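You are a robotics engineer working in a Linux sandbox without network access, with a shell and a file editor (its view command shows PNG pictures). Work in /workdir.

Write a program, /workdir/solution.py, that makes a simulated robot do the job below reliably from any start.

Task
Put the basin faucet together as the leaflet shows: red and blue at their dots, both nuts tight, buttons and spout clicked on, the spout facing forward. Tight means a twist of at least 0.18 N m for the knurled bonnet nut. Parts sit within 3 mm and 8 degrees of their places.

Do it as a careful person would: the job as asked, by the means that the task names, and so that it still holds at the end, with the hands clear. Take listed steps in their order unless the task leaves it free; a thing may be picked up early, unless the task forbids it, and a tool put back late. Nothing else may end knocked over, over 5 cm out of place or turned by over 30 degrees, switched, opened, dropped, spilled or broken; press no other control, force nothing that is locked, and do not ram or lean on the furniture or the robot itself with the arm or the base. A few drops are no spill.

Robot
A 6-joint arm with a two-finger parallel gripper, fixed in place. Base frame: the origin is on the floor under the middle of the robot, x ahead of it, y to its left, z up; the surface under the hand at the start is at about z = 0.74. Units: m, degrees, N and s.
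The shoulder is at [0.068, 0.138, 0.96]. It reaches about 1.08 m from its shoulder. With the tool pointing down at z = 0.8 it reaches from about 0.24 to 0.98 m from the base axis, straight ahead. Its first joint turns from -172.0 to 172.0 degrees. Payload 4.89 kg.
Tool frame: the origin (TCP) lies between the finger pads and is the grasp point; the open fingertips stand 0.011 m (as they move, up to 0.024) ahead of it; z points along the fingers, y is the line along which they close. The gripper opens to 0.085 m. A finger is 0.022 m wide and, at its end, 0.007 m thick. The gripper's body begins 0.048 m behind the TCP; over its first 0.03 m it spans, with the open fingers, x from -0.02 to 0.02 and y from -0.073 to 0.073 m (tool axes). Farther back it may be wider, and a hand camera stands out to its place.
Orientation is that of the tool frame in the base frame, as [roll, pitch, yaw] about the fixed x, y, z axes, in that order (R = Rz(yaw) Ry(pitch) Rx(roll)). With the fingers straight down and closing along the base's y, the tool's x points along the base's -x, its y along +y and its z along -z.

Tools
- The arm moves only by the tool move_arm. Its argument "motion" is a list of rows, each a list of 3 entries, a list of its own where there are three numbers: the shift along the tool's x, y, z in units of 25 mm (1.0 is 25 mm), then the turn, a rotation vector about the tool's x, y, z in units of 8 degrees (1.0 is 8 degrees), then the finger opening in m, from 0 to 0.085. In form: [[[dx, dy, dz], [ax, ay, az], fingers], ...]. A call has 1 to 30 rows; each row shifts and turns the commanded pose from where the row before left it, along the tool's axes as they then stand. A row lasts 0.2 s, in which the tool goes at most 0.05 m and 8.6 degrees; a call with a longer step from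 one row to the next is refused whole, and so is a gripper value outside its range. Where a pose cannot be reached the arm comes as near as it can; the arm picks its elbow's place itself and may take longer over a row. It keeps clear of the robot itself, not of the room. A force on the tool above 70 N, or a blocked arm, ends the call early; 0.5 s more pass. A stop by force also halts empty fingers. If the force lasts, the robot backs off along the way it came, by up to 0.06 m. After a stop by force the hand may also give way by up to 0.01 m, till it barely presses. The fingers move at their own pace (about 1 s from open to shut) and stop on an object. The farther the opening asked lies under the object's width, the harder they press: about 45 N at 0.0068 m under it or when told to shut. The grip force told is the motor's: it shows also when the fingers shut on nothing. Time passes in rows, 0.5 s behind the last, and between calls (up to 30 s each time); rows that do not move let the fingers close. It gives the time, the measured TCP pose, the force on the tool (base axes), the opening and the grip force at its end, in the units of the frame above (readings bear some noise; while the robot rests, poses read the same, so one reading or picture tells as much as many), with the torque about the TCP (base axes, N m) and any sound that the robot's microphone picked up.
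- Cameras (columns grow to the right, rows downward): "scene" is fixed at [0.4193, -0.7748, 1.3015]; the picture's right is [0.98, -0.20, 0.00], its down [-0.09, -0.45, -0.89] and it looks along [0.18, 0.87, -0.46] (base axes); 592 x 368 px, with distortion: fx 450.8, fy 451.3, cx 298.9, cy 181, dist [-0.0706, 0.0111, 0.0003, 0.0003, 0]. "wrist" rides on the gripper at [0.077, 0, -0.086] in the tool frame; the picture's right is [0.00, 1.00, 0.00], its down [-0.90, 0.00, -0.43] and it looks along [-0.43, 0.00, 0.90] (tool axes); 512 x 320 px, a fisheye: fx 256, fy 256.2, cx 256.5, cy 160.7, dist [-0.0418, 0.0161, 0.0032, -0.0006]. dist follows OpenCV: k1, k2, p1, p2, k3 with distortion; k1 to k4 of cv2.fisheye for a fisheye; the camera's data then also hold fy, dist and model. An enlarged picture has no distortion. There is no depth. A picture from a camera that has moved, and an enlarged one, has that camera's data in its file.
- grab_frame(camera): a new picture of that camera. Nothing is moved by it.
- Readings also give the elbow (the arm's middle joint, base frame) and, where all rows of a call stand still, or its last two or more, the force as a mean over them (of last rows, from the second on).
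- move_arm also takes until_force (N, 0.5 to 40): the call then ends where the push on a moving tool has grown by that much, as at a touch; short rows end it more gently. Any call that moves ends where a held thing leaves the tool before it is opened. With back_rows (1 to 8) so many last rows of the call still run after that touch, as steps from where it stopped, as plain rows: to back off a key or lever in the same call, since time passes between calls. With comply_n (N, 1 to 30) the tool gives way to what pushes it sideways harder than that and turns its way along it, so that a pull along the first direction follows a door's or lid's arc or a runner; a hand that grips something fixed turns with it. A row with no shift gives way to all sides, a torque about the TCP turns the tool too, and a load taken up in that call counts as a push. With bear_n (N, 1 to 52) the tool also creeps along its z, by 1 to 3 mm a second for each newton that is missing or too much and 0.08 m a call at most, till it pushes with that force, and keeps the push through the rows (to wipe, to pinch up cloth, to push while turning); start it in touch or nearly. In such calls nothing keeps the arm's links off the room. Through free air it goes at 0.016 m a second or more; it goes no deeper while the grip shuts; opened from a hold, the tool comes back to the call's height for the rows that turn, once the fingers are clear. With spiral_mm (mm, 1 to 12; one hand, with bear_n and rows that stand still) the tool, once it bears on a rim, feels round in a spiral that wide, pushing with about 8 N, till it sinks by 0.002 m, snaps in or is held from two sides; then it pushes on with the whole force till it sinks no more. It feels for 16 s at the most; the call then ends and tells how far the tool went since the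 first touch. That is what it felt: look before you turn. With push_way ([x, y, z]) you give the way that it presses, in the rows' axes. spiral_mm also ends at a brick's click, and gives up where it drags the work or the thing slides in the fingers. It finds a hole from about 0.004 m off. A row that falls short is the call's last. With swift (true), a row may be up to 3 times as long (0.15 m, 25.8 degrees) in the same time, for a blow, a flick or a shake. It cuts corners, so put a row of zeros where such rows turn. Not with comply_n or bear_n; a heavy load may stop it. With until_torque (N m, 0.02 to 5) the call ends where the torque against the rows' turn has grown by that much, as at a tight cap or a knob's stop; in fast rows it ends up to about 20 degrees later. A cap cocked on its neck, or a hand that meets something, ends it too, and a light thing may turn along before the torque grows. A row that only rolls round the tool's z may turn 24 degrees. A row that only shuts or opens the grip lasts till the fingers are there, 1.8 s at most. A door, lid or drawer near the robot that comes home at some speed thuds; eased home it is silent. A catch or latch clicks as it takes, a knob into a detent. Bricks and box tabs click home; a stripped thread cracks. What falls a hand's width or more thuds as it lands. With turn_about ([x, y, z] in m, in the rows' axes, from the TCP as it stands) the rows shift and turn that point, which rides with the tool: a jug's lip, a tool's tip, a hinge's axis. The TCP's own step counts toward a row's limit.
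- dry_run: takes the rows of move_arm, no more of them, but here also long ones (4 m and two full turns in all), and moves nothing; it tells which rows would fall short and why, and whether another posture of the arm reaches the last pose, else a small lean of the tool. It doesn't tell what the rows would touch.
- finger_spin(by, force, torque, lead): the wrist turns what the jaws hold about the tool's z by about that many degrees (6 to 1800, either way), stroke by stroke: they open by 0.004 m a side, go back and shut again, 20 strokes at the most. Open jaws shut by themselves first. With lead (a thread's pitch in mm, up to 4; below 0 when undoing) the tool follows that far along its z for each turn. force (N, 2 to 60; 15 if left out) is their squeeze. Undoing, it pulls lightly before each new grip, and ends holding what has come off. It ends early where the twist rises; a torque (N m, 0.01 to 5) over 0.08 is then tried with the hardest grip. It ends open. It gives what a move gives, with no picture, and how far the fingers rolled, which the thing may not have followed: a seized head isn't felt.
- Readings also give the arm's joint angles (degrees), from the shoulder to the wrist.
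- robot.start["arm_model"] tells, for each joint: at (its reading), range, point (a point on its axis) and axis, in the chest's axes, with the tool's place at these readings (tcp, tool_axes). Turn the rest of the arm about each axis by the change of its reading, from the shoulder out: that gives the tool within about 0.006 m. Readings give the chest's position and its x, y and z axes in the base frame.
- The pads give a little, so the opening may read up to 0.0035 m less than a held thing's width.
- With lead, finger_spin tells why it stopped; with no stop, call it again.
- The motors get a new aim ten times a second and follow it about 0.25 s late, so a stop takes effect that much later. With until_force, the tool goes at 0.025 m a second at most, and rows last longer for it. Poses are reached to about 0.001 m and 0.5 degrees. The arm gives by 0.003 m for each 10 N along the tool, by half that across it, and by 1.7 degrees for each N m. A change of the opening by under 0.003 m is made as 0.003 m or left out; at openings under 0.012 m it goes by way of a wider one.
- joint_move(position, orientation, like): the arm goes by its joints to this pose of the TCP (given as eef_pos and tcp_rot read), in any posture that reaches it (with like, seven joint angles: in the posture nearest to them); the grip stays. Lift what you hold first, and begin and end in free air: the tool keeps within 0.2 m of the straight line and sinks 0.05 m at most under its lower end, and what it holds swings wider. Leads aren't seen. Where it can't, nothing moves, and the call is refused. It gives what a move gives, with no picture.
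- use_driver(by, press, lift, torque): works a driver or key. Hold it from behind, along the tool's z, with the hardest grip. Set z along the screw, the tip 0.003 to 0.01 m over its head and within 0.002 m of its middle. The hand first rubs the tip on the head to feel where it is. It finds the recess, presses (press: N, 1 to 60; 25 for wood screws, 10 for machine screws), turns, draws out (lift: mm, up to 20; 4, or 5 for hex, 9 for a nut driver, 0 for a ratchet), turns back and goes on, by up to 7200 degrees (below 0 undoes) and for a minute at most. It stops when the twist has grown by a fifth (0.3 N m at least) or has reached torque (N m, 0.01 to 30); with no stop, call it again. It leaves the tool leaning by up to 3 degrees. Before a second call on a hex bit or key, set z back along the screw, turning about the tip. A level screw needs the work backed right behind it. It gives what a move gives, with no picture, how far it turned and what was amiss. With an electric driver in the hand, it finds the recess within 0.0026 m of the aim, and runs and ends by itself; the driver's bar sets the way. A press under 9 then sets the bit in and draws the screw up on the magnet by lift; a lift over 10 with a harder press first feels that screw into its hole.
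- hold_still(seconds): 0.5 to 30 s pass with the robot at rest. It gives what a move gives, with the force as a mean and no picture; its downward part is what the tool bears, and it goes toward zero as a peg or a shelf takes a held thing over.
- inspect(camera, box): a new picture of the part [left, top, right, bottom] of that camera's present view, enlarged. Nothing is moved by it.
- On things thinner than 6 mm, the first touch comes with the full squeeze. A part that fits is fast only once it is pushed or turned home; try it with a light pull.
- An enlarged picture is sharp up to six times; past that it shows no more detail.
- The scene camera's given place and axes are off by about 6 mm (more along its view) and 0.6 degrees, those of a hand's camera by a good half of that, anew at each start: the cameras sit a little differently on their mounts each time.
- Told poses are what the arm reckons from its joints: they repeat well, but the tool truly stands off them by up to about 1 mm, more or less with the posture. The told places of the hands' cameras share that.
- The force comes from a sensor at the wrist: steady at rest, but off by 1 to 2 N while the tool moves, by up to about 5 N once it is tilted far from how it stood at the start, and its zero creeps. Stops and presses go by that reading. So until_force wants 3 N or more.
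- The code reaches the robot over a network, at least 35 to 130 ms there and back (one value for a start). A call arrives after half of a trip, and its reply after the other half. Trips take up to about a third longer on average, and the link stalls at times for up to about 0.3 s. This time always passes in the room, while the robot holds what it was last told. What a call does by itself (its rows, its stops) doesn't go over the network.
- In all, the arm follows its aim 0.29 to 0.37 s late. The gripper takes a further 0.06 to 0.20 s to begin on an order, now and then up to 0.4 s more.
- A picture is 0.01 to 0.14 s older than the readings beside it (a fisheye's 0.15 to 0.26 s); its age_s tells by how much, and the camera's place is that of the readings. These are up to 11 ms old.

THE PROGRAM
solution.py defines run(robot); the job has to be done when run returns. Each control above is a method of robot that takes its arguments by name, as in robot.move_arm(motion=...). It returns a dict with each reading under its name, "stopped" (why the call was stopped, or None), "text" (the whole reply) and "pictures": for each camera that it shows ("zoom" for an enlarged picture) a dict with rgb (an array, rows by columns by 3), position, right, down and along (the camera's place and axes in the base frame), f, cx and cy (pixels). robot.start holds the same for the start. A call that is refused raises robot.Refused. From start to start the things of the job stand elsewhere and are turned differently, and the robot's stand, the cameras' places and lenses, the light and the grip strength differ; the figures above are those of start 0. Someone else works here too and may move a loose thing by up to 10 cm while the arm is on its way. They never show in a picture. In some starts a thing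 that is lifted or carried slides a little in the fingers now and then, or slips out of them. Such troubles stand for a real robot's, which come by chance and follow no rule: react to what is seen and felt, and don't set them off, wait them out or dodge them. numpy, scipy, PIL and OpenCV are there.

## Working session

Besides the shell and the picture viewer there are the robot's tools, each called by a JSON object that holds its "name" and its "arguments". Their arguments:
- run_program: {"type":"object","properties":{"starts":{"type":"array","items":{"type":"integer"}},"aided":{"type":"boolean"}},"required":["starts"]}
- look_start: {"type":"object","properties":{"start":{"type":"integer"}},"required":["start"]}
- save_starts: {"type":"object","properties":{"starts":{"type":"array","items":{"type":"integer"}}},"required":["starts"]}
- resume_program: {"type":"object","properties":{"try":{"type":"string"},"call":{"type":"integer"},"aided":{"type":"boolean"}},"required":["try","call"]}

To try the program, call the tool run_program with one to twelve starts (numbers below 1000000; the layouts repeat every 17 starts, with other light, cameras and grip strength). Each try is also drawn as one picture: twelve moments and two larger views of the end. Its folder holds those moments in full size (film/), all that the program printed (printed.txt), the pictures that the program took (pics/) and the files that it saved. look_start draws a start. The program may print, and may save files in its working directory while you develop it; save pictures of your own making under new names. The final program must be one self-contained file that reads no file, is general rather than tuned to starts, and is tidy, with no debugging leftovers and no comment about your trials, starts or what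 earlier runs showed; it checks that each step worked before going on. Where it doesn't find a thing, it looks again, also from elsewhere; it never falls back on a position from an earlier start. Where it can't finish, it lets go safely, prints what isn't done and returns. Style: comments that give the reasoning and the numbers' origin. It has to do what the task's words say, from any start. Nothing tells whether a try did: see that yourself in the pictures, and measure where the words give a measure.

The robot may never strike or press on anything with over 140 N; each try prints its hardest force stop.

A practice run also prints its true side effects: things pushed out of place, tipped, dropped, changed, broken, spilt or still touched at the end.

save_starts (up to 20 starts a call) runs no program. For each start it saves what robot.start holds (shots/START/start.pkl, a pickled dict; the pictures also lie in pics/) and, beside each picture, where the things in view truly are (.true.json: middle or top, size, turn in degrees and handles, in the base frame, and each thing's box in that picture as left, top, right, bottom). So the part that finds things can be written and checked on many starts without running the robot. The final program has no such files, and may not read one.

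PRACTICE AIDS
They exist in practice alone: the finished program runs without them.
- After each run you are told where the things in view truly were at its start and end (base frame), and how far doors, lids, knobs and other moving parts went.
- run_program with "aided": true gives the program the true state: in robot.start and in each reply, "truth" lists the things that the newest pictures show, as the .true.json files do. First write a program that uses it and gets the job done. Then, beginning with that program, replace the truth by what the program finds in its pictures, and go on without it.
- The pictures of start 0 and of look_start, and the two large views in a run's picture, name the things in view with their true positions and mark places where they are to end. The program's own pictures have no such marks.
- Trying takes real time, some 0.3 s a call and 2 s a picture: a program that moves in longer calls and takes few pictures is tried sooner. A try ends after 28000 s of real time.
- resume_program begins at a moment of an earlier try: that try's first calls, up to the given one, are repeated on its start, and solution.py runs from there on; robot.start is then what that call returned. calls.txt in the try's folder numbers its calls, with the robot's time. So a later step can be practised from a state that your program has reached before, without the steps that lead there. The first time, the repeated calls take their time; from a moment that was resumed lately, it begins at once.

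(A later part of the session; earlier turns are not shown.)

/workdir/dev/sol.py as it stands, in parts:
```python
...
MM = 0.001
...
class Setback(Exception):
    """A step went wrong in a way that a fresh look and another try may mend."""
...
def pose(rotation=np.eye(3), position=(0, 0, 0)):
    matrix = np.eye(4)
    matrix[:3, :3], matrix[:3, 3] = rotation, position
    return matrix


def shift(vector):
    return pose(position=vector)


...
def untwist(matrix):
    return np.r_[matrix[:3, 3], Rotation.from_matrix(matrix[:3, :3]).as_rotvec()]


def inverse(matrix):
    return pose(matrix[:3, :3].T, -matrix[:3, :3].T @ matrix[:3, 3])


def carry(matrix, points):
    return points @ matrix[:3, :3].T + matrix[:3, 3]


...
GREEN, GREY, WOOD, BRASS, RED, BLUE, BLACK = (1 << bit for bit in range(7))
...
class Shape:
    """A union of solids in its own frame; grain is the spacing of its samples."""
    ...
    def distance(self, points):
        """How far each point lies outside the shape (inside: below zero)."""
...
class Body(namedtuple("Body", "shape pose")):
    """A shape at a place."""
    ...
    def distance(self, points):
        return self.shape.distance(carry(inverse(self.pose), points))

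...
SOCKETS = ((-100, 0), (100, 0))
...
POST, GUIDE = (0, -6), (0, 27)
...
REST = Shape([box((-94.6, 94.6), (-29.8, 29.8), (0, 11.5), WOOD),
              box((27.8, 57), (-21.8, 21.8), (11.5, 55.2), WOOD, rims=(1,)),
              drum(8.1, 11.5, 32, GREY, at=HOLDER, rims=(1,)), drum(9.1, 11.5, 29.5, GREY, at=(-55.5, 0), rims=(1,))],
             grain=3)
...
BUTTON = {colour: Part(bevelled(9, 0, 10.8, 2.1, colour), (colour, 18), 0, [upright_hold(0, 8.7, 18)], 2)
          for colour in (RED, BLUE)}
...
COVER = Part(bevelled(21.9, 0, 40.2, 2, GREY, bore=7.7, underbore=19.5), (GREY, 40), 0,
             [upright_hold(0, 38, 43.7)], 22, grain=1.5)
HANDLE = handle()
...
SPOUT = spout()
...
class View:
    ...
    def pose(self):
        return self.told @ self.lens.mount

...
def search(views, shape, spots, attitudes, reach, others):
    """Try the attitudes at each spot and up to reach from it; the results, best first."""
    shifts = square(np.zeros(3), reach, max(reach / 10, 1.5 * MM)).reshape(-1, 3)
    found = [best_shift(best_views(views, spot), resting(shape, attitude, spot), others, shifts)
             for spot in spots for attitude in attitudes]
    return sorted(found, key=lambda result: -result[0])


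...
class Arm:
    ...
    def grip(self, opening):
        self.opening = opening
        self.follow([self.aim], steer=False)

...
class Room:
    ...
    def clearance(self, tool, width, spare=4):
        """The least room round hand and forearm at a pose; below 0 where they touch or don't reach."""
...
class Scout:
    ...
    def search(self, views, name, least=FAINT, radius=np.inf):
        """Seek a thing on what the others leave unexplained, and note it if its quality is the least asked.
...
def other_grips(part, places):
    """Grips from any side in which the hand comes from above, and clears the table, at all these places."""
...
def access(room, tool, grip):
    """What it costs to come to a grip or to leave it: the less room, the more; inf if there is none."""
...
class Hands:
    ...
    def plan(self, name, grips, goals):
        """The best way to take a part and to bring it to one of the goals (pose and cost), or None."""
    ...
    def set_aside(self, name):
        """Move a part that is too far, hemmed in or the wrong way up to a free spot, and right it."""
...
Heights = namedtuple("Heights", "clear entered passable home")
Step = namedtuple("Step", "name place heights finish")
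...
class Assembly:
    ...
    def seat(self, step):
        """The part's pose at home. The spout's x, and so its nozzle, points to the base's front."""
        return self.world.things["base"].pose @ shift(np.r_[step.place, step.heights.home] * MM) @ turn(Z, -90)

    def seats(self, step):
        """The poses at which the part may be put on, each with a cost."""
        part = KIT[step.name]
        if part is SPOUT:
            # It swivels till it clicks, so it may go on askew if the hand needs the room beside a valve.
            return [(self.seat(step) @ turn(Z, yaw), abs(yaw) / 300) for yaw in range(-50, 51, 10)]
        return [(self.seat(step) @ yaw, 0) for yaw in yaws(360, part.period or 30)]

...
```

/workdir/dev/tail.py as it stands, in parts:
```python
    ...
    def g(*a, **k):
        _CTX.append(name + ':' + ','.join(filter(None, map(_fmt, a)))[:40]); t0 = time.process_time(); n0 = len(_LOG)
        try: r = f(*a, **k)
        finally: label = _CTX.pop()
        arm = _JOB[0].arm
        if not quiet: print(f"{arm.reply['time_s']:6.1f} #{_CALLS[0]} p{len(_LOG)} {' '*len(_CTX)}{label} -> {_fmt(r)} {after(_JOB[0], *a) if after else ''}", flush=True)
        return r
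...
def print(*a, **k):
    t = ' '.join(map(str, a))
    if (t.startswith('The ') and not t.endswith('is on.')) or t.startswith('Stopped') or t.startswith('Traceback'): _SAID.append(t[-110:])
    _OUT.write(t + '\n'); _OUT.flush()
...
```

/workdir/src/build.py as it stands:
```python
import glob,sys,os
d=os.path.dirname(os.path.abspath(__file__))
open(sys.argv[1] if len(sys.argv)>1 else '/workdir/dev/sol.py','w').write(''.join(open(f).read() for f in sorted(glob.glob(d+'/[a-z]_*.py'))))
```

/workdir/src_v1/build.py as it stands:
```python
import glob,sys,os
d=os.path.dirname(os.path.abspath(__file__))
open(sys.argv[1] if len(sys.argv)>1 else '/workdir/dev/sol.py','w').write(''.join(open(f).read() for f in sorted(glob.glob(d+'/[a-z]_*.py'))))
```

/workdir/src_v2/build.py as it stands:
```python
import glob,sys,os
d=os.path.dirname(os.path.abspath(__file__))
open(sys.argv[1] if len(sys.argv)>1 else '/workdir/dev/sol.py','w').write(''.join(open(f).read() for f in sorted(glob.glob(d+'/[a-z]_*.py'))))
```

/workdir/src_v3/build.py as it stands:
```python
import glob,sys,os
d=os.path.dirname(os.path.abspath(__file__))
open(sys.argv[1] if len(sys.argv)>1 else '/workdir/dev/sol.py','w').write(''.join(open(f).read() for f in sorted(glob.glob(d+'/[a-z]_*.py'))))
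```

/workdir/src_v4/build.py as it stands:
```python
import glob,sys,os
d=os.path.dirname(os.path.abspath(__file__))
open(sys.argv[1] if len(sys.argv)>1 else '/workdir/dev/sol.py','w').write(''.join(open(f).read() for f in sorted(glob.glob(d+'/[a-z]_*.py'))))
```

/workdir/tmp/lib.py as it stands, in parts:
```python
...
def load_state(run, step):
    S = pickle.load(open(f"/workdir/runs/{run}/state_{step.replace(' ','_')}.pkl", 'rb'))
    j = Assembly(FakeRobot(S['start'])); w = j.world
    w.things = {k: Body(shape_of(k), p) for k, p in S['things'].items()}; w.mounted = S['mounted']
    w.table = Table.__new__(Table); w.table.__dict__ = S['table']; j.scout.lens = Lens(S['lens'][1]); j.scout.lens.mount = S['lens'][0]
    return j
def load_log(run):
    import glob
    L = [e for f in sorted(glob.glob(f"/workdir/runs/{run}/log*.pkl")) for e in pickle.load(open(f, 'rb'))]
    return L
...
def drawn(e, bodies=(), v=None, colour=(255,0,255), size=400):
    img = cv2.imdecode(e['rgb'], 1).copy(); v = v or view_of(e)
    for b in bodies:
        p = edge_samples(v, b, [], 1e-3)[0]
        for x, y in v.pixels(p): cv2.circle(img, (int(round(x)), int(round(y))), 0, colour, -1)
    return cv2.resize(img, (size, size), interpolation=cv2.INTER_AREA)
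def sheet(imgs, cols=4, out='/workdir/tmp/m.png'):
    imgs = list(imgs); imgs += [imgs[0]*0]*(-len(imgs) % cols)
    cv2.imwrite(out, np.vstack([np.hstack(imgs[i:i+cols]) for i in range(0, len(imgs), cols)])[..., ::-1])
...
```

{"name": "run_program", "arguments": {"starts": [221,223,226,227,228,219,220,222], "aided": true}}

```text
start 221: the program ran to its end; ended at 895 s after 397 calls; force stops 0; side effects: none; picture: runs/043_start221/film.png
truly, at the start (base frame, m): red valve cartridge middle [0.763, 0.181, 0.77], turned -2.0 degrees; chrome valve cover middle [0.661, 0.695, 0.76], turned 68.0 degrees; cross handle middle [0.702, 0.522, 0.748], turned -14.0 degrees; blue valve cartridge middle [0.432, 0.444, 0.77], turned 22.0 degrees; chrome valve cover middle [0.837, -0.281, 0.76], turned 115.0 degrees; cross handle middle [0.774, -0.134, 0.748], turned 95.0 degrees; black spout seal middle [0.854, -0.131, 0.744], turned -157.0 degrees; drain lift rod middle [0.76, 0.459, 0.793], turned -65.0 degrees; knurled bonnet nut middle [0.49, 0.527, 0.748], turned 145.0 degrees; red index button middle [0.563, 0.43, 0.746], turned -32.0 degrees; knurled bonnet nut middle [0.724, -0.003, 0.748], turned 49.0 degrees; blue index button middle [0.812, 0.126, 0.746], turned 78.0 degrees; faucet spout middle [0.833, 0.315, 0.799], turned -169.0 degrees
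truly, at the end (base frame, m): red valve cartridge middle [0.635, 0.307, 0.806], turned 9.0 degrees; chrome valve cover middle [0.661, 0.695, 0.76], turned 68.0 degrees; cross handle middle [0.702, 0.522, 0.748], turned -14.0 degrees; blue valve cartridge middle [0.675, 0.112, 0.806], turned 12.0 degrees; chrome valve cover middle [0.837, -0.281, 0.76], turned 115.0 degrees; cross handle middle [0.774, -0.134, 0.748], turned 95.0 degrees; black spout seal middle [0.854, -0.131, 0.744], turned -157.0 degrees; drain lift rod middle [0.681, 0.216, 0.813], turned -65.0 degrees; knurled bonnet nut middle [0.49, 0.527, 0.748], turned 145.0 degrees; red index button middle [0.563, 0.43, 0.746], turned -32.0 degrees; knurled bonnet nut middle [0.724, -0.003, 0.748], turned 49.0 degrees; blue index button middle [0.812, 0.126, 0.746], turned 78.0 degrees; faucet spout middle [0.465, 0.299, 0.753], turned -1.0 degrees; spout rest middle [0.795, 0.383, 0.768], turned -65.0 degrees; leaflet middle [1.034, 0.223, 0.873], turned -85.0 degrees

END mounted 3 t 895.3 calls 397 pics 106 cpu 284

start 223: the program ran to its end; ended at 892 s after 382 calls; force stops 0; side effects: none; picture: runs/043_start223/film.png
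truly, at the start (base frame, m): red valve cartridge middle [0.746, 0.441, 0.77], turned 50.0 degrees; chrome valve cover middle [0.095, 0.629, 0.76], turned -65.0 degrees; cross handle middle [0.193, 0.44, 0.748], turned -142.0 degrees; blue valve cartridge middle [0.346, 0.767, 0.77], turned 101.0 degrees; chrome valve cover middle [0.604, 0.535, 0.76], turned -89.0 degrees; cross handle middle [0.705, 0.238, 0.748], turned -93.0 degrees; black spout seal middle [0.609, 0.274, 0.744], turned 139.0 degrees; drain lift rod middle [0.262, 0.671, 0.793], turned -25.0 degrees; knurled bonnet nut middle [0.071, 0.443, 0.748], turned 78.0 degrees; red index button middle [0.248, 0.546, 0.746], turned 127.0 degrees; knurled bonnet nut middle [0.678, 0.489, 0.748], turned -30.0 degrees; blue index button middle [0.534, 0.526, 0.746], turned -132.0 degrees; faucet spout middle [0.366, 0.615, 0.76], turned -26.0 degrees
truly, at the end (base frame, m): red valve cartridge middle [0.353, 0.478, 0.806], turned 168.0 degrees; chrome valve cover middle [0.095, 0.629, 0.76], turned -65.0 degrees; cross handle middle [0.193, 0.44, 0.748], turned -142.0 degrees; blue valve cartridge middle [0.547, 0.431, 0.806], turned 77.0 degrees; chrome valve cover middle [0.604, 0.535, 0.76], turned -89.0 degrees; cross handle middle [0.705, 0.238, 0.748], turned -93.0 degrees; black spout seal middle [0.609, 0.274, 0.744], turned 139.0 degrees; drain lift rod middle [0.456, 0.48, 0.813], turned -48.0 degrees; knurled bonnet nut middle [0.071, 0.443, 0.748], turned 78.0 degrees; red index button middle [0.248, 0.546, 0.746], turned 127.0 degrees; knurled bonnet nut middle [0.678, 0.489, 0.748], turned -30.0 degrees; blue index button middle [0.534, 0.526, 0.746], turned -132.0 degrees; faucet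 spout middle [0.365, 0.615, 0.76], turned -26.0 degrees; spout rest middle [0.338, 0.635, 0.768], turned -25.0 degrees
spout:there is no way to take hold; spout:there is no way to take hold; spout:there is no way to take hold; spout:there is no way to take hold
END mounted 3 t 892.1 calls 382 pics 103 cpu 306

start 226: the program ran to its end; ended at 1102 s after 503 calls; force stops 0; side effects: none; picture: runs/043_start226/film.png
truly, at the start (base frame, m): red valve cartridge middle [0.918, 0.282, 0.77], turned -149.0 degrees; chrome valve cover middle [0.444, 0.539, 0.76], turned 67.0 degrees; cross handle middle [0.65, 0.619, 0.748], turned -123.0 degrees; blue valve cartridge middle [0.464, 0.643, 0.77], turned 105.0 degrees; chrome valve cover middle [0.907, 0.082, 0.76], turned 160.0 degrees; cross handle middle [0.785, 0.076, 0.748], turned -70.0 degrees; black spout seal middle [0.831, 0.299, 0.744], turned 72.0 degrees; drain lift rod middle [0.654, 0.474, 0.793], turned -41.0 degrees; knurled bonnet nut middle [0.424, 0.37, 0.748], turned -158.0 degrees; red index button middle [0.505, 0.45, 0.746], turned 41.0 degrees; knurled bonnet nut middle [0.957, -0.017, 0.748], turned -143.0 degrees; blue index button middle [1.101, 0.163, 0.746], turned 21.0 degrees; faucet spout middle [0.681, 0.434, 0.761], turned 172.0 degrees
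truly, at the end (base frame, m): red valve cartridge middle [0.667, 0.297, 0.806], turned -129.0 degrees; chrome valve cover middle [0.444, 0.539, 0.76], turned 67.0 degrees; cross handle middle [0.65, 0.619, 0.748], turned -123.0 degrees; blue valve cartridge middle [0.824, 0.173, 0.806], turned 142.0 degrees; chrome valve cover middle [0.907, 0.082, 0.76], turned 160.0 degrees; cross handle middle [0.785, 0.076, 0.748], turned -70.0 degrees; black spout seal middle [0.831, 0.299, 0.744], turned 72.0 degrees; drain lift rod middle [0.762, 0.256, 0.813], turned 40.0 degrees; knurled bonnet nut middle [0.424, 0.37, 0.748], turned -158.0 degrees; red index button middle [0.505, 0.45, 0.746], turned 41.0 degrees; knurled bonnet nut middle [0.957, -0.017, 0.748], turned -143.0 degrees; blue index button middle [1.101, 0.163, 0.746], turned 21.0 degrees; faucet spout middle [0.535, 0.18, 0.753], turned -62.0 degrees; spout rest middle [0.717, 0.418, 0.768], turned -41.0 degrees; leaflet middle [1.026, 0.437, 0.873], turned -30.0 degrees

END mounted 3 t 1101.5 calls 503 pics 139 cpu 328

start 227: the program ran to its end; ended at 1185 s after 531 calls; force stops 0; side effects: none; picture: runs/043_start227/film.png
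truly, at the start (base frame, m): red valve cartridge middle [0.282, 0.588, 0.77], turned -33.0 degrees; chrome valve cover middle [0.118, 0.458, 0.76], turned -55.0 degrees; cross handle middle [-0.105, 0.472, 0.748], turned -57.0 degrees; blue valve cartridge middle [0.093, 0.537, 0.77], turned -156.0 degrees; chrome valve cover middle [0.456, 0.506, 0.76], turned -142.0 degrees; cross handle middle [0.556, 0.827, 0.748], turned -169.0 degrees; black spout seal middle [0.291, 0.786, 0.744], turned 127.0 degrees; drain lift rod middle [0.066, 0.853, 0.793], turned -2.0 degrees; knurled bonnet nut middle [-0.016, 0.67, 0.748], turned -13.0 degrees; red index button middle [0.003, 0.778, 0.746], turned 2.0 degrees; knurled bonnet nut middle [0.589, 0.621, 0.748], turned -134.0 degrees; blue index button middle [0.498, 0.772, 0.746], turned -123.0 degrees; faucet spout middle [0.119, 0.838, 0.764], turned -3.0 degrees
truly, at the end (base frame, m): red valve cartridge middle [0.324, 0.601, 0.75], turned -72.0 degrees; chrome valve cover middle [0.118, 0.458, 0.76], turned -55.0 degrees; cross handle middle [-0.105, 0.472, 0.748], turned -57.0 degrees; blue valve cartridge middle [0.376, 0.668, 0.806], turned -88.0 degrees; chrome valve cover middle [0.456, 0.506, 0.76], turned -142.0 degrees; cross handle middle [0.556, 0.827, 0.748], turned -169.0 degrees; black spout seal middle [0.291, 0.786, 0.744], turned 127.0 degrees; drain lift rod middle [0.274, 0.691, 0.813], turned -30.0 degrees; knurled bonnet nut middle [-0.016, 0.67, 0.748], turned -13.0 degrees; red index button middle [0.003, 0.778, 0.746], turned 2.0 degrees; knurled bonnet nut middle [0.589, 0.621, 0.748], turned -134.0 degrees; blue index button middle [0.498, 0.772, 0.746], turned -123.0 degrees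; faucet spout middle [-0.162, 0.704, 0.753], turned -151.0 degrees; spout rest middle [0.15, 0.855, 0.768], turned 1.0 degrees
hot cartridge:there is no way to t; hot cartridge:there is no way to t; hot cartridge:there is no way to t; hot cartridge:there is no way to t; hot cartridge:there is no way to t; hot cartridge:there is no way to t; hot cartridge:there is no way to t; hot cartridge FAILED
END mounted 2 t 1185.1 calls 531 pics 153 cpu 404

start 228: the program ran to its end; ended at 1080 s after 466 calls; force stops 0; side effects: none; picture: runs/043_start228/film.png
truly, at the start (base frame, m): red valve cartridge middle [0.831, 0.28, 0.77], turned 151.0 degrees; chrome valve cover middle [0.167, 0.562, 0.76], turned 113.0 degrees; cross handle middle [0.395, 0.731, 0.748], turned -45.0 degrees; blue valve cartridge middle [0.413, 0.584, 0.77], turned -140.0 degrees; chrome valve cover middle [0.809, 0.16, 0.76], turned 43.0 degrees; cross handle middle [0.732, 0.469, 0.748], turned -40.0 degrees; black spout seal middle [0.881, 0.327, 0.744], turned 98.0 degrees; drain lift rod middle [0.506, 0.62, 0.793], turned -17.0 degrees; knurled bonnet nut middle [0.385, 0.523, 0.748], turned 30.0 degrees; red index button middle [0.463, 0.532, 0.746], turned 126.0 degrees; knurled bonnet nut middle [0.942, 0.391, 0.748], turned 57.0 degrees; blue index button middle [0.829, 0.394, 0.746], turned -141.0 degrees; faucet spout middle [0.66, 0.55, 0.753], turned -44.0 degrees
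truly, at the end (base frame, m): red valve cartridge middle [0.546, 0.452, 0.806], turned 148.0 degrees; chrome valve cover middle [0.167, 0.562, 0.76], turned 113.0 degrees; cross handle middle [0.395, 0.731, 0.748], turned -45.0 degrees; blue valve cartridge middle [0.716, 0.348, 0.806], turned 148.0 degrees; chrome valve cover middle [0.809, 0.16, 0.76], turned 43.0 degrees; cross handle middle [0.732, 0.469, 0.748], turned -40.0 degrees; black spout seal middle [0.881, 0.327, 0.744], turned 98.0 degrees; drain lift rod middle [0.644, 0.423, 0.813], turned -45.0 degrees; knurled bonnet nut middle [0.385, 0.523, 0.748], turned 30.0 degrees; red index button middle [0.463, 0.532, 0.746], turned 126.0 degrees; knurled bonnet nut middle [0.942, 0.391, 0.748], turned 57.0 degrees; blue index button middle [0.829, 0.394, 0.746], turned -141.0 degrees; faucet spout middle [0.485, 0.282, 0.753], turned -62.0 degrees; spout rest middle [0.586, 0.597, 0.768], turned -17.0 degrees

END mounted 3 t 1079.4 calls 466 pics 123 cpu 338

start 219: the program ran to its end; ended at 1013 s after 437 calls; force stops 0; side effects: none; picture: runs/043_start219/film.png
truly, at the start (base frame, m): red valve cartridge middle [0.937, 0.239, 0.77], turned -41.0 degrees; chrome valve cover middle [0.397, 0.398, 0.76], turned 50.0 degrees; cross handle middle [0.408, 0.585, 0.748], turned 15.0 degrees; blue valve cartridge middle [0.307, 0.604, 0.77], turned 16.0 degrees; chrome valve cover middle [0.883, 0.317, 0.76], turned 110.0 degrees; cross handle middle [0.692, 0.089, 0.748], turned -167.0 degrees; black spout seal middle [0.5, 0.563, 0.744], turned -119.0 degrees; drain lift rod middle [0.603, 0.511, 0.793], turned -36.0 degrees; knurled bonnet nut middle [0.377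, 0.276, 0.748], turned -81.0 degrees; red index button middle [0.488, 0.436, 0.746], turned -101.0 degrees; knurled bonnet nut middle [0.872, 0.075, 0.748], turned 150.0 degrees; blue index button middle [0.87, 0.252, 0.746], turned 47.0 degrees; faucet spout middle [0.696, 0.57, 0.758], turned 16.0 degrees
truly, at the end (base frame, m): red valve cartridge middle [0.586, 0.33, 0.806], turned -38.0 degrees; chrome valve cover middle [0.397, 0.398, 0.76], turned 50.0 degrees; cross handle middle [0.408, 0.585, 0.748], turned 15.0 degrees; blue valve cartridge middle [0.742, 0.204, 0.806], turned -39.0 degrees; chrome valve cover middle [0.883, 0.317, 0.76], turned 110.0 degrees; cross handle middle [0.692, 0.089, 0.748], turned -167.0 degrees; black spout seal middle [0.5, 0.563, 0.744], turned -119.0 degrees; drain lift rod middle [0.68, 0.288, 0.813], turned -27.0 degrees; knurled bonnet nut middle [0.377, 0.276, 0.748], turned -81.0 degrees; red index button middle [0.488, 0.436, 0.746], turned -101.0 degrees; knurled bonnet nut middle [0.872, 0.075, 0.748], turned 150.0 degrees; blue index button middle [0.847, 0.27, 0.746], turned 76.0 degrees; faucet spout middle [0.3, 0.702, 0.753], turned 60.0 degrees; spout rest middle [0.671, 0.461, 0.768], turned -36.0 degrees; leaflet middle [1.025, 0.446, 0.873], turned -36.0 degrees

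END mounted 3 t 1012.4 calls 437 pics 114 cpu 309

start 220: the program ran to its end; ended at 1010 s after 421 calls; force stops 0; side effects: none; picture: runs/043_start220/film.png
truly, at the start (base frame, m): red valve cartridge middle [0.858, 0.471, 0.77], turned 137.0 degrees; chrome valve cover middle [0.343, 0.4, 0.76], turned -154.0 degrees; cross handle middle [0.186, 0.595, 0.748], turned 6.0 degrees; blue valve cartridge middle [0.559, 0.682, 0.77], turned -113.0 degrees; chrome valve cover middle [0.861, 0.186, 0.76], turned 57.0 degrees; cross handle middle [0.835, 0.405, 0.748], turned -131.0 degrees; black spout seal middle [0.739, 0.487, 0.744], turned 61.0 degrees; drain lift rod middle [0.507, 0.613, 0.793], turned -34.0 degrees; knurled bonnet nut middle [0.303, 0.561, 0.748], turned 11.0 degrees; red index button middle [0.511, 0.528, 0.746], turned -137.0 degrees; knurled bonnet nut middle [0.809, 0.26, 0.748], turned 172.0 degrees; blue index button middle [0.915, 0.406, 0.746], turned -170.0 degrees; faucet spout middle [0.61, 0.515, 0.768], turned -117.0 degrees; spout rest middle [0.577, 0.566, 0.768], turned -34.0 degrees
truly, at the end (base frame, m): red valve cartridge middle [0.507, 0.433, 0.806], turned 148.0 degrees; chrome valve cover middle [0.343, 0.4, 0.76], turned -154.0 degrees; cross handle middle [0.186, 0.595, 0.748], turned 6.0 degrees; blue valve cartridge middle [0.673, 0.323, 0.806], turned -124.0 degrees; chrome valve cover middle [0.861, 0.186, 0.76], turned 57.0 degrees; cross handle middle [0.835, 0.405, 0.748], turned -131.0 degrees; black spout seal middle [0.739, 0.487, 0.744], turned 61.0 degrees; drain lift rod middle [0.604, 0.4, 0.813], turned -61.0 degrees; knurled bonnet nut middle [0.303, 0.561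, 0.748], turned 11.0 degrees; red index button middle [0.511, 0.528, 0.746], turned -137.0 degrees; knurled bonnet nut middle [0.809, 0.26, 0.748], turned 172.0 degrees; blue index button middle [0.915, 0.406, 0.746], turned -170.0 degrees; faucet spout middle [0.513, 0.214, 0.753], turned -122.0 degrees; spout rest middle [0.577, 0.567, 0.768], turned -33.0 degrees
hot cartridge:it slipped out of th
END mounted 3 t 1010.1 calls 421 pics 111 cpu 345

start 222: the program ran to its end; ended at 1089 s after 470 calls; force stops 1, the hardest at 70 N; side effects: none; picture: runs/043_start222/film.png
truly, at the start (base frame, m): red valve cartridge middle [0.465, 0.527, 0.77], turned 21.0 degrees; chrome valve cover middle [0.314, 0.857, 0.76], turned 149.0 degrees; cross handle middle [0.371, 0.429, 0.748], turned -3.0 degrees; blue valve cartridge middle [0.241, 0.566, 0.77], turned -153.0 degrees; chrome valve cover middle [0.745, 0.634, 0.76], turned 161.0 degrees; cross handle middle [0.813, 0.458, 0.748], turned 50.0 degrees; black spout seal middle [0.667, 0.484, 0.744], turned -124.0 degrees; drain lift rod middle [0.404, 0.798, 0.793], turned -5.0 degrees; knurled bonnet nut middle [0.187, 0.701, 0.748], turned 145.0 degrees; red index button middle [0.403, 0.55, 0.746], turned 152.0 degrees; knurled bonnet nut middle [0.922, 0.597, 0.748], turned -37.0 degrees; blue index button middle [0.798, 0.551, 0.746], turned 16.0 degrees; faucet spout middle [0.443, 0.863, 0.758], turned 70.0 degrees
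truly, at the end (base frame, m): red valve cartridge middle [0.459, 0.622, 0.806], turned 78.0 degrees; chrome valve cover middle [0.314, 0.857, 0.76], turned 149.0 degrees; cross handle middle [0.371, 0.429, 0.748], turned -3.0 degrees; blue valve cartridge middle [0.654, 0.58, 0.806], turned 167.0 degrees; chrome valve cover middle [0.745, 0.634, 0.76], turned 161.0 degrees; cross handle middle [0.813, 0.458, 0.748], turned 50.0 degrees; black spout seal middle [0.667, 0.484, 0.744], turned -124.0 degrees; drain lift rod middle [0.562, 0.627, 0.813], turned -7.0 degrees; knurled bonnet nut middle [0.187, 0.701, 0.748], turned 145.0 degrees; red index button middle [0.403, 0.55, 0.746], turned 152.0 degrees; knurled bonnet nut middle [0.922, 0.597, 0.748], turned -37.0 degrees; blue index button middle [0.798, 0.551, 0.746], turned 16.0 degrees; faucet spout middle [0.414, 0.873, 0.757], turned 65.0 degrees; spout rest middle [0.488, 0.79, 0.768], turned -5.0 degrees
hot cartridge:the fingers are slip; spout:there is no way to take hold; spout:there is no way to take hold; spout:there is no way to take hold
END mounted 3 t 1088.6 calls 470 pics 121 cpu 324
```

```bash
cd /workdir; dev/tr 043_start222 "hot cartridge" "cold cartridge" | grep -v " fit " | grep -v "plan:" | cut -c1-190 | tail -24; cat > tmp/t.py <<'EOF'
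exec(open('/workdir/tmp/lib.py').read())
imgs=[]
for run,key in (('043_start227','hot cartridge'),('043_start223','spout'),('043_start222','spout')):
    L=load_log(run)
    idx=[i for i,e in enumerate(L) if e['ctx'] and e['ctx'][-1]=='confirm:'+key][-4:]
    print(run,idx)
    imgs+=[drawn(L[i],size=330) for i in idx]
sheet(imgs)
EOF
python3 tmp/t.py
```

```text
The hot cartridge: the fingers are slipping off it.
 357.1 #167 p46 feel:14 -> True held@[-99.94 1.61 36.97] F[-2. -3. 2.] w0.0088 g26.1 
 366.3 #169 p46 feel:4,0.002 -> False held@[ 8.86 -173.4 -0.74] F[-0.2 0.2 -0.7] w0.0088 g25.9 
 370.9 #171 p46 feel:12 -> False tip 89.0 F[-0.1 0.4 -0.6] w0.0273 g0.0 
 378.8 #177 p48 confirm:hot cartridge -> True <cartridge [526.49 428.01 30. ] up1.00 yaw120 err[-0.5 0. -0. ]>
 386.3 #181 p49 feel:7 -> False tip 39.9 F[ 0.1 -0.3 0.3] w0.0276 g0.1 
 387.6 #182 p49 close_on:hot cartridge -> [ 0.68 0. 63.5 ] axis[ 0. 0. -57.3] <cartridge [526.28 428.15 30. ] up1.00 yaw120 err[-0.7 0.2 0. ]>
 390.9 #183 p49 feel:14 -> False held@[ 6.34 -175.04 49.3 ] F[ 0. 0.2 -1. ] w0.0091 g26.4 
 395.5 #186 p50 check_held: -> [-0.02 -0.34 63.04] axis[ -0. 0. -57.3] <cartridge [458.84 622.53 96.35] up1.00 yaw168 err[-0.2 0.5 -0.6]>
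 399.2 #188 p50 feel:4,0.002 -> True held@[-100.6 0.16 52.05] F[0.3 0. 1. ] w0.0091 g26.8 
 415.1 #189 p50 bear:10 -> held@[-100.25 -1.46 44.06] F[-0.9 0.3 0.3] w0.0091 g26.9
 417.1 #191 p50 feel:4,0.002 -> True held@[-100.16 -1.53 44.06] F[-0.4 1. 0. ] w0.0088 g27.2 
 419.8 #192 p50 bear:12 -> held@[-99.87 -1.47 43.96] F[-2.2 -1.2 10.6] w0.0088 g27.1 
 422.5 #193 p50 bear:19 -> held@[-99.54 -0.76 40.07] F[-1.1 -1. 17. ] w0.0088 g26.9 
 425.2 #194 p50 bear:26 -> held@[-99.29 0.1 34.77] F[-2.1 -1.7 25.5] w0.0088 g26.7 
 427.9 #195 p50 bear:33 -> held@[-99.33 1.62 33.88] F[-0.9 1.7 32. ] w0.0088 g27.3 
 430.6 #196 p50 bear:40 -> held@[-99.31 1.74 33.88] F[-2.4 -0.1 39.9] w0.0088 g27.0 
 433.3 #197 p50 bear:46 -> held@[-99.31 1.85 33.79] F[-3.5 -1.5 45.8] w0.0088 g27.1 
 436.0 #198 p50 bear:52 -> held@[-99.31 1.85 33.69] F[-4.8 -2.7 51.5] w0.0088 g27.2 
 438.7 #199 p50 bear:52 -> held@[-99.31 1.85 33.69] F[-4.8 -3. 51.5] w0.0088 g27.4 
 445.0 #202 p50 feel:12 -> False tip 111.6 F[-0.1 0.6 -0.1] w0.0273 g0.1 
 458.8 #211 p53 inspect:hot cartridge -> True [ 0.27 0.46 0.52 0.49 -0.7 -1.76]
The hot cartridge is on.
==== cold cartridge #211 cpu 137
043_start227 [72, 73, 74, 75]
043_start223 [84, 85, 86, 87]
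043_start222 [102, 103, 104, 105]
```

View /workdir/tmp/m.png

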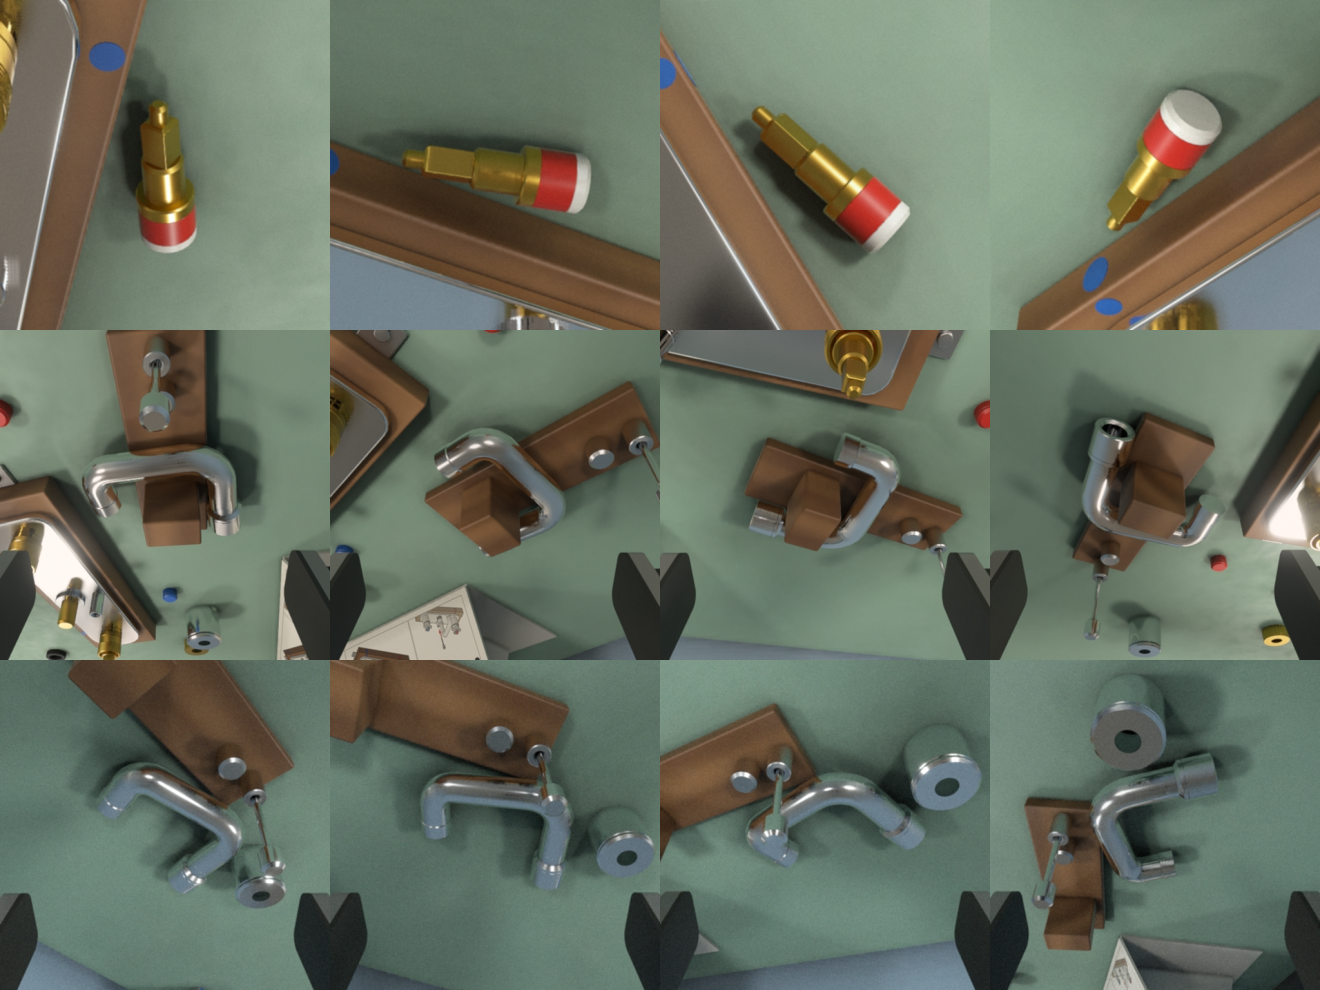

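```bash
cd /workdir; dev/tr 043_start222 "hot cartridge" "cold cartridge" | grep -v " fit refit" | grep -v "plan:" | cut -c1-190 | head -48 | tail -34; cat > tmp/t.py <<'EOF'
exec(open('/workdir/tmp/lib.py').read())
for run in ('043_start223','043_start222'):
    L=load_log(run); j=load_state(run,'lift rod')
    w=j.world
    for n in list(w.things):
        if n not in ('base','rest','spout','lift rod'): del w.things[n]
    B=w.things['base'].pose
    for s in SOCKETS:
        w.things[f'c{s}']=Body(COVER,B@shift(np.r_[s,30]*MM)); w.things[f'h{s}']=Body(HANDLE,B@shift(np.r_[s,72.8]*MM)); w.things[f'b{s}']=Body(BUTTON[RED],B@shift(np.r_[s,90]*MM))
    step=Step("spout", POST, Heights(72, 50, 45, 42.5), None)
    b=w.things['spout']
    p=j.hands.plan('spout',other_grips(SPOUT,[b.pose,j.seat(step)]),j.seats(step))
    print(run,p and (p.cost,p.grip.opening,untwist(p.grip.pose)))
    room=w.room('spout'); G=other_grips(SPOUT,[b.pose]); print(len(G),sum(np.isfinite(access(room,b.pose@g.pose,g)) for g in G))
    def co(name, grip): raise Setback(f'would grip {grip.cost} {grip.opening}')
    j.hands.close_on=co
    try: j.hands.set_aside('spout')
    except Setback as e: print(e)
EOF
python3 tmp/t.py; grep -l "spout is on" runs/*/trace.txt | tr '\n' ' '
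```

```text
 fit check_held (0.441,<cartridge [528.37 427.56 55.2 ] up1.00 yaw30 err[ 0.4 -0.4 1.2]>)
 fit check_held (0.441,<cartridge [528.37 427.56 55.19] up1.00 yaw30 err[ 0.4 -0.4 1.2]>)
 288.4 #138 p42 check_held: -> [-8.5 -0.41 33.07] axis[ 45.46 0.34 -34.88] <cartridge [528.37 427.56 55.2 ] up1.00 yaw30 err[ 0.4 -0.4 1.2]>
 293.1 #140 p42 feel:4,0.002 -> True held@[ 8.77 -174.38 1.12] F[1.2 0. 0.9] w0.0196 g22.2 
 297.7 #142 p42 feel:12 -> False tip 35.4 F[0.7 0.1 0. ] w0.0381 g0.0 
 297.7 #142 p42 set_aside:hot cartridge -> 
 307.1 #148 p44 confirm:hot cartridge -> True <cartridge [528.3 428.77 30. ] up1.00 yaw31 err[-0.7 -0.2 -0. ]>
 fit close_on (0.838,<cartridge [528.89 429.13 30. ] up1.00 yaw31 err[-0.1 0.1 -0. ]>)
 314.9 #152 p45 feel:7 -> False tip 40.0 F[0. 0. 0.3] w0.0276 g0.1 
 316.4 #153 p45 close_on:hot cartridge -> [ 0.4 0. 63.7] axis[ 0. 0. -57.3] <cartridge [528.53 428.18 30. ] up1.00 yaw31 err[-0.5 -0.8 -0. ]>
 319.7 #154 p45 feel:14 -> False held@[ 8.44 -175.03 49.3 ] F[ 0. -0.1 -0.7] w0.0088 g26.1 
 fit check_held (0.821,<cartridge [459.21 621.82 95.76] up1.00 yaw78 err[ 0.2 -0.2 -0.2]>)
 fit check_held (0.82,<cartridge [459.18 621.65 96.1 ] up1.00 yaw78 err[ 0.2 -0.3 0.1]>)
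 324.3 #157 p46 check_held: -> [-0.04 -0.03 63.54] axis[ 0. 0. -57.3] <cartridge [459.21 621.82 95.76] up1.00 yaw78 err[ 0.2 -0.2 -0.2]>
 328.0 #159 p46 feel:4,0.002 -> True held@[-99.94 -0.41 51.76] F[-0.2 0.1 0.8] w0.0088 g26.1 
 345.3 #160 p46 bear:10 -> held@[-100.77 1.29 42.77] F[ 0. -3. 7.8] w0.0091 g26.9 
 347.4 #162 p46 feel:4,0.002 -> True held@[-100.78 1.42 42.76] F[0.8 0.9 0.3] w0.0088 g26.8 
 350.1 #163 p46 bear:12 -> held@[-100.68 1.39 42.77] F[ 0.2 -3.2 10.3] w0.0088 g26.5 
 352.8 #164 p46 bear:19 -> held@[-100.26 2.08 41.37] F[ 1. -3.2 17.7] w0.0088 g26.5 
 !! move_arm None stopped in row 8: the force on the tool passed its limit at 70 N (the readings are from after the stop)
 354.9 #165 p46 bear:26 -> held@[-100.08 1.79 34.17] F[ 0. -0.2 1.2] w0.0088 g26.0 in row 8: the force on the tool passed its
The hot cartridge: the fingers are slipping off it.
 357.1 #167 p46 feel:14 -> True held@[-99.94 1.61 36.97] F[-2. -3. 2.] w0.0088 g26.1 
 366.3 #169 p46 feel:4,0.002 -> False held@[ 8.86 -173.4 -0.74] F[-0.2 0.2 -0.7] w0.0088 g25.9 
 370.9 #171 p46 feel:12 -> False tip 89.0 F[-0.1 0.4 -0.6] w0.0273 g0.0 
 378.8 #177 p48 confirm:hot cartridge -> True <cartridge [526.49 428.01 30. ] up1.00 yaw120 err[-0.5 0. -0. ]>
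 fit close_on (0.828,<cartridge [526.94 428.16 30. ] up1.00 yaw120 err[-0.1 0.2 -0. ]>)
 386.3 #181 p49 feel:7 -> False tip 39.9 F[ 0.1 -0.3 0.3] w0.0276 g0.1 
 387.6 #182 p49 close_on:hot cartridge -> [ 0.68 0. 63.5 ] axis[ 0. 0. -57.3] <cartridge [526.28 428.15 30. ] up1.00 yaw120 err[-0.7 0.2 0. ]>
 390.9 #183 p49 feel:14 -> False held@[ 6.34 -175.04 49.3 ] F[ 0. 0.2 -1. ] w0.0091 g26.4 
 fit check_held (0.837,<cartridge [458.84 622.53 96.35] up1.00 yaw168 err[-0.2 0.5 -0.6]>)
 fit check_held (0.838,<cartridge [458.79 622.25 96.92] up1.00 yaw168 err[-0.2 0.3 -0.1]>)
 395.5 #186 p50 check_held: -> [-0.02 -0.34 63.04] axis[ -0. 0. -57.3] <cartridge [458.84 622.53 96.35] up1.00 yaw168 err[-0.2 0.5 -0.6]>
 399.2 #188 p50 feel:4,0.002 -> True held@[-100.6 0.16 52.05] F[0.3 0. 1. ] w0.0091 g26.8 
043_start223 None
464 0
there is no way to take hold of it
043_start222 (np.float64(3.556393272537318), 0.041, array([-0.  ,  0.01,  0.06,  1.82, -1.4 ,  1.05]))
460 50
would grip 0.9593022258310389 0.041
runs/026_start39/trace.txt runs/039_start205/trace.txt runs/039_start212/trace.txt runs/042_start207/trace.txt runs/042_start208/trace.txt runs/042_start213/trace.txt runs/042_start214/trace.txt runs/042_start215/trace.txt runs/042_start216/trace.txt runs/042_start217/trace.txt runs/042_start218/trace.txt 
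```

```bash
cd /workdir; cat > dev/ins.py <<'EOF'
import re,sys,glob
kind=sys.argv[1]
for pat in sys.argv[2:]:
  for f in sorted(glob.glob(f'/workdir/runs/{pat}*/trace.txt')):
    on=False;out=[]
    for l in open(f):
        if l.startswith('===='):
            if out: print(f[14:-10],*out); out=[]
            on=kind in l; go=False
        if not on: continue
        if 'check_held:' in l: go=True
        if 'inspect:' in l or 'set_aside' in l: go=('button' in kind or 'seal' in kind) and 'inspect' in l
        if 'close_on:' in l and kind=='spout': go=True
        if l.startswith('The ') and 'TEST' not in l and 'is on' not in l: out.append('<'+l.split(':')[1].strip()[:20]+'>')
        m=re.search(r'(feel|bear):(\d+)\S* ->.*?(?:held@\[\s*(\S+)\s+(\S+)\s+([^\s\]]+)|tip (\S+))',l)
        if m and go and not (m[1]=='feel' and m[2] in ('12','14','7')):
            out.append(f"{m[1][0]}{m[2]}:"+(f"{float(m[5]):.1f}" if m[5] else m[6])+('*' if 'CLICK' in l else ''))
        if 'passed its limit' in l and '!!' in l: out.append('LIMIT'+re.search(r'at (\d+)',l)[1])
    if out: print(f[14:-10],*out)
EOF
python3 dev/ins.py cartridge 039 042 043
```

```text
039_start205 f4:51.8 b10:42.9 f4:42.8 b12:42.3 b19:34.5 b26:34.4 b33:34.0 b40:34.0 b46:33.9 b52:33.9 b52:33.8
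039_start205 f4:51.7 b10:42.9 f4:42.8 b12:42.8 b19:35.4 b26:35.3 b33:35.3 b40:35.2 b46:35.0 b52:34.9 b52:34.9
039_start212 f4:51.8 b10:44.4 f4:44.3 b12:44.3 b19:44.2 b26:35.6 b33:33.7 b40:33.4 b46:33.2 b52:33.1 b52:33.1
039_start212 f4:51.3 b10:41.1 f4:41.0 b12:40.6 b19:33.9 b26:33.7 b33:33.5 b40:33.5
042_start207 f4:0.4 f4:52.1 b10:45.3 f4:45.2 b12:45.2 b19:45.0 b26:37.3 b33:34.5 b40:34.3 b46:34.2 b52:34.1 b52:34.1
042_start207 f4:51.2 b10:39.0 f4:39.0 b12:34.4 b19:34.3 b26:34.2 b33:33.4 b40:33.2 b46:33.0 b52:32.9 b52:32.9
042_start208 f4:51.4 b10:40.6 f4:40.5 b12:40.5 b19:33.5 b26:32.6 b33:32.4
042_start208 f4:51.4 b10:40.5 f4:40.5 b12:40.4 b19:33.9 b26:33.7 b33:33.0 b40:32.8
042_start213 f4:50.3 b10:38.4 f4:38.3 b12:34.3 b19:34.3 b26:34.2 b33:33.5 b40:33.3 b46:33.2 b52:33.1 b52:33.1
042_start213 f4:51.1 b10:41.9 f4:41.8 b12:41.8 b19:34.7 b26:34.6 b33:34.5 b40:34.4 b46:34.3 b52:34.2 b52:34.0
042_start214 f4:51.2 b10:41.8 f4:41.8 b12:40.6 b19:34.7 b26:34.7 b33:33.6 b40:33.5
042_start214 f4:51.1 b10:38.9 f4:38.9 b12:37.0 b19:34.7 b26:34.7 b33:33.7 b40:33.5 b46:33.4 b52:33.3 b52:33.3
042_start215 f4:51.5 b10:43.0 f4:43.0 b12:41.9 b19:35.1 b26:35.1 b33:35.0 b40:34.8 b46:34.9 b52:34.8 b52:34.8
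042_start215 <it slipped out of th> f4:51.8 b10:45.0 f4:45.0 b12:45.0 b19:44.7 b26:35.3 b33:34.0 b40:33.8 b46:33.6 b52:33.6 b52:33.6
042_start216 f4:51.2 b10:38.5 f4:38.4 b12:38.2 b19:33.0 b26:32.9 b33:32.6 b40:32.5 b46:32.4
042_start216 f4:51.0 b10:44.9 f4:44.8 b12:44.7 b19:44.2 b26:36.0 b33:33.1 b40:32.7 b46:32.5
042_start217 f4:51.6 b10:42.2 f4:42.1 b12:41.1 b19:34.7 b26:33.8 b33:33.7 b40:33.5 b46:33.4
042_start217 f4:51.7 b10:42.1 f4:42.1 b12:42.1 b19:41.0 b26:33.3 b33:32.8 b40:32.5 b46:32.4
042_start218 f4:51.0 b10:38.4 f4:38.4 b12:34.7 b19:33.5 b26:33.5 b33:33.4 b40:33.2 b46:33.2 b52:33.1 b52:33.1
042_start218 f4:51.3 b10:42.0 f4:42.0 b12:40.1 b19:33.9 b26:33.3 b33:33.1 b40:32.9 b46:32.8 b52:32.7 b52:32.7
043_start219 f4:9.7 f4:1.0 f4:51.9 b10:43.9 f4:43.9 b12:43.6 b19:37.7 b26:35.3 b33:35.3 b40:35.2 b46:35.1 b52:35.0 b52:35.0
043_start219 f4:51.7 b10:45.1 f4:45.1 b12:45.0 b19:44.4 b26:33.9 b33:33.5 b40:33.2 b46:33.2 b52:33.1 b52:33.0
043_start220 f4:-0.2 <it slipped out of th> f4:50.8 b10:41.1 f4:41.1 b12:41.1 b19:37.0 b26:33.2 b33:33.0 b40:32.8 b46:32.7
043_start220 f4:51.2 b10:42.8 f4:42.8 b12:42.0 b19:34.1 b26:33.2 b33:32.9 b40:32.8
043_start221 f4:51.6 b10:43.1 f4:43.1 b12:43.0 b19:39.5 b26:34.1 b33:34.1 b40:34.0 b46:33.9 b52:33.8 b52:33.8
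043_start221 f4:51.0 b10:41.9 f4:41.8 b12:41.8 b19:39.9 b26:33.9 b33:33.6 b40:33.5 b46:33.5 b52:33.2 b52:33.2
043_start222 f4:1.1 f4:51.8 b10:42.8 f4:42.8 b12:42.8 b19:41.4 LIMIT70 b26:34.2 <the fingers are slip> f4:-0.7 f4:52.0 b10:44.1 f4:44.1 b12:44.0 b19:40.1 b26:34.8 b33:33.9 b40:33.9 b46:33.8 b52:33.7 b52:33.7
043_start222 f4:0.9 f4:51.5 b10:44.3 f4:44.3 b12:44.1 b19:41.0 b26:34.7 b33:34.4 b40:34.2 b46:34.0 b52:34.0 b52:34.0
043_start223 f4:0.6 f4:52.0 b10:42.3 f4:42.3 b12:42.2 b19:40.0 b26:34.9 b33:34.9 b40:34.8 b46:34.7 b52:34.7 b52:34.7
043_start223 f4:51.4 b10:42.1 f4:42.1 b12:42.0 b19:36.1 b26:34.5 b33:33.8 b40:33.6 b46:33.5 b52:33.4 b52:33.4
043_start226 f4:51.7 b10:44.8 f4:44.8 b12:44.4 b19:38.8 b26:34.0 b33:33.7 b40:33.5 b46:33.4
043_start226 f4:0.6 f4:50.9 b10:39.4 f4:39.4 b12:35.6 b19:34.1 b26:33.8 b33:33.7 b40:33.6 b46:33.5 b52:33.5Traceback (most recent call last):
  File "/workdir/dev/ins.py", line 14, in <module>
    if l.startswith('The ') and 'TEST' not in l and 'is on' not in l: out.append('<'+l.split(':')[1].strip()[:20]+'>')
                                                                                     ~~~~~~~~~~~~^^^
IndexError: list index out of range
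```

```bash
cd /workdir; sed -i "s/and 'is on' not in l:/and ':' in l:/" dev/ins.py; cat > tmp/t.py <<'EOF'
exec(open('/workdir/tmp/lib.py').read())
run='043_start223'
L=load_log(run); j=load_state(run,'lift rod')
w=j.world
for n in list(w.things):
    if n not in ('base','rest','spout','lift rod'): del w.things[n]
b=w.things['spout']; R=w.things['rest']
rel=inverse(R.pose)@b.pose
for p in [(0,0,0),(0,0,27),(0,0,45),(0,0,61),(7.5,0,79.7),(25,0,87),(50,0,87),(82,0,87),(93,0,82.6),(98,0,71),(98,0,44)]:
    q=carry(rel,np.array(p)*MM); print(p,q*1e3, (Shape(REST.solids[1:2]).distance(q[None])*1e3-11.3).round(1))
room=w.room('spout'); G=other_grips(SPOUT,[b.pose])
res=[]
for g in G:
    t=b.pose@g.pose
    res.append((min(room.clearance(t,0.023),room.clearance(t,g.opening),room.clearance(t@shift(-0.025*Z),g.opening)),room.clearance(t,0.023),g))
for c,c0,g in sorted(res,key=lambda r:-r[0])[:8]: print(round(c*1e3,1),round(c0*1e3,1),round(g.cost,2),g.opening,g.pose[:3,3]*1e3,g.pose[:3,2])
sheet([drawn(L[i],[b,R],size=640) for i in (84,87)],2)
EOF
python3 tmp/t.py
```

```text
(0, 0, 0) [79.95 46.57 14.16] [22.5]
(0, 0, 27) [53.22 44.16 17.06] [11.1]
(0, 0, 45) [35.39 42.55 18.99] [9.4]
(0, 0, 61) [19.55 41.11 20.71] [9.7]
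(7.5, 0, 79.7) [ 1.7  31.97 22.63] [16.7]
(25, 0, 87) [-3.97 13.89 23.22] [20.5]
(50, 0, 87) [ -1.75 -11.01  22.94] [18.3]
(82, 0, 87) [  1.09 -42.88  22.59] [22.7]
(93, 0, 82.6) [  6.42 -53.45  21.99] [26.9]
(98, 0, 71) [ 18.35 -57.39  20.69] [25.5]
(98, 0, 44) [ 45.09 -54.97  17.79] [21.9]
0.0 1.4 4.18 0.031 [-7.83 13.56 77.61] [ 0.25 -0.43 -0.87]
-0.3 1.4 3.78 0.041 [-7.83 13.56 77.61] [ 0.25 -0.43 -0.87]
-2.4 -1.9 2.05 0.031 [49.62 15.56 96.19] [-0.13 -0.86 -0.5 ]
-3.1 -2.6 2.49 0.031 [29.69 13.   94.7 ] [ 0.61 -0.69 -0.4 ]
-3.1 -2.6 2.49 0.031 [29.69 13.   94.7 ] [ 0.61 -0.69 -0.4 ]
-3.2 -1.4 2.87 0.031 [-9.69 16.78 66.76] [ 0.43 -0.75 -0.5 ]
-3.2 -1.4 2.87 0.031 [-9.69 16.78 66.76] [ 0.43 -0.75 -0.5 ]
-3.4 -2.8 2.52 0.031 [52.72 13.   94.7 ] [-0.61 -0.69 -0.4 ]
```

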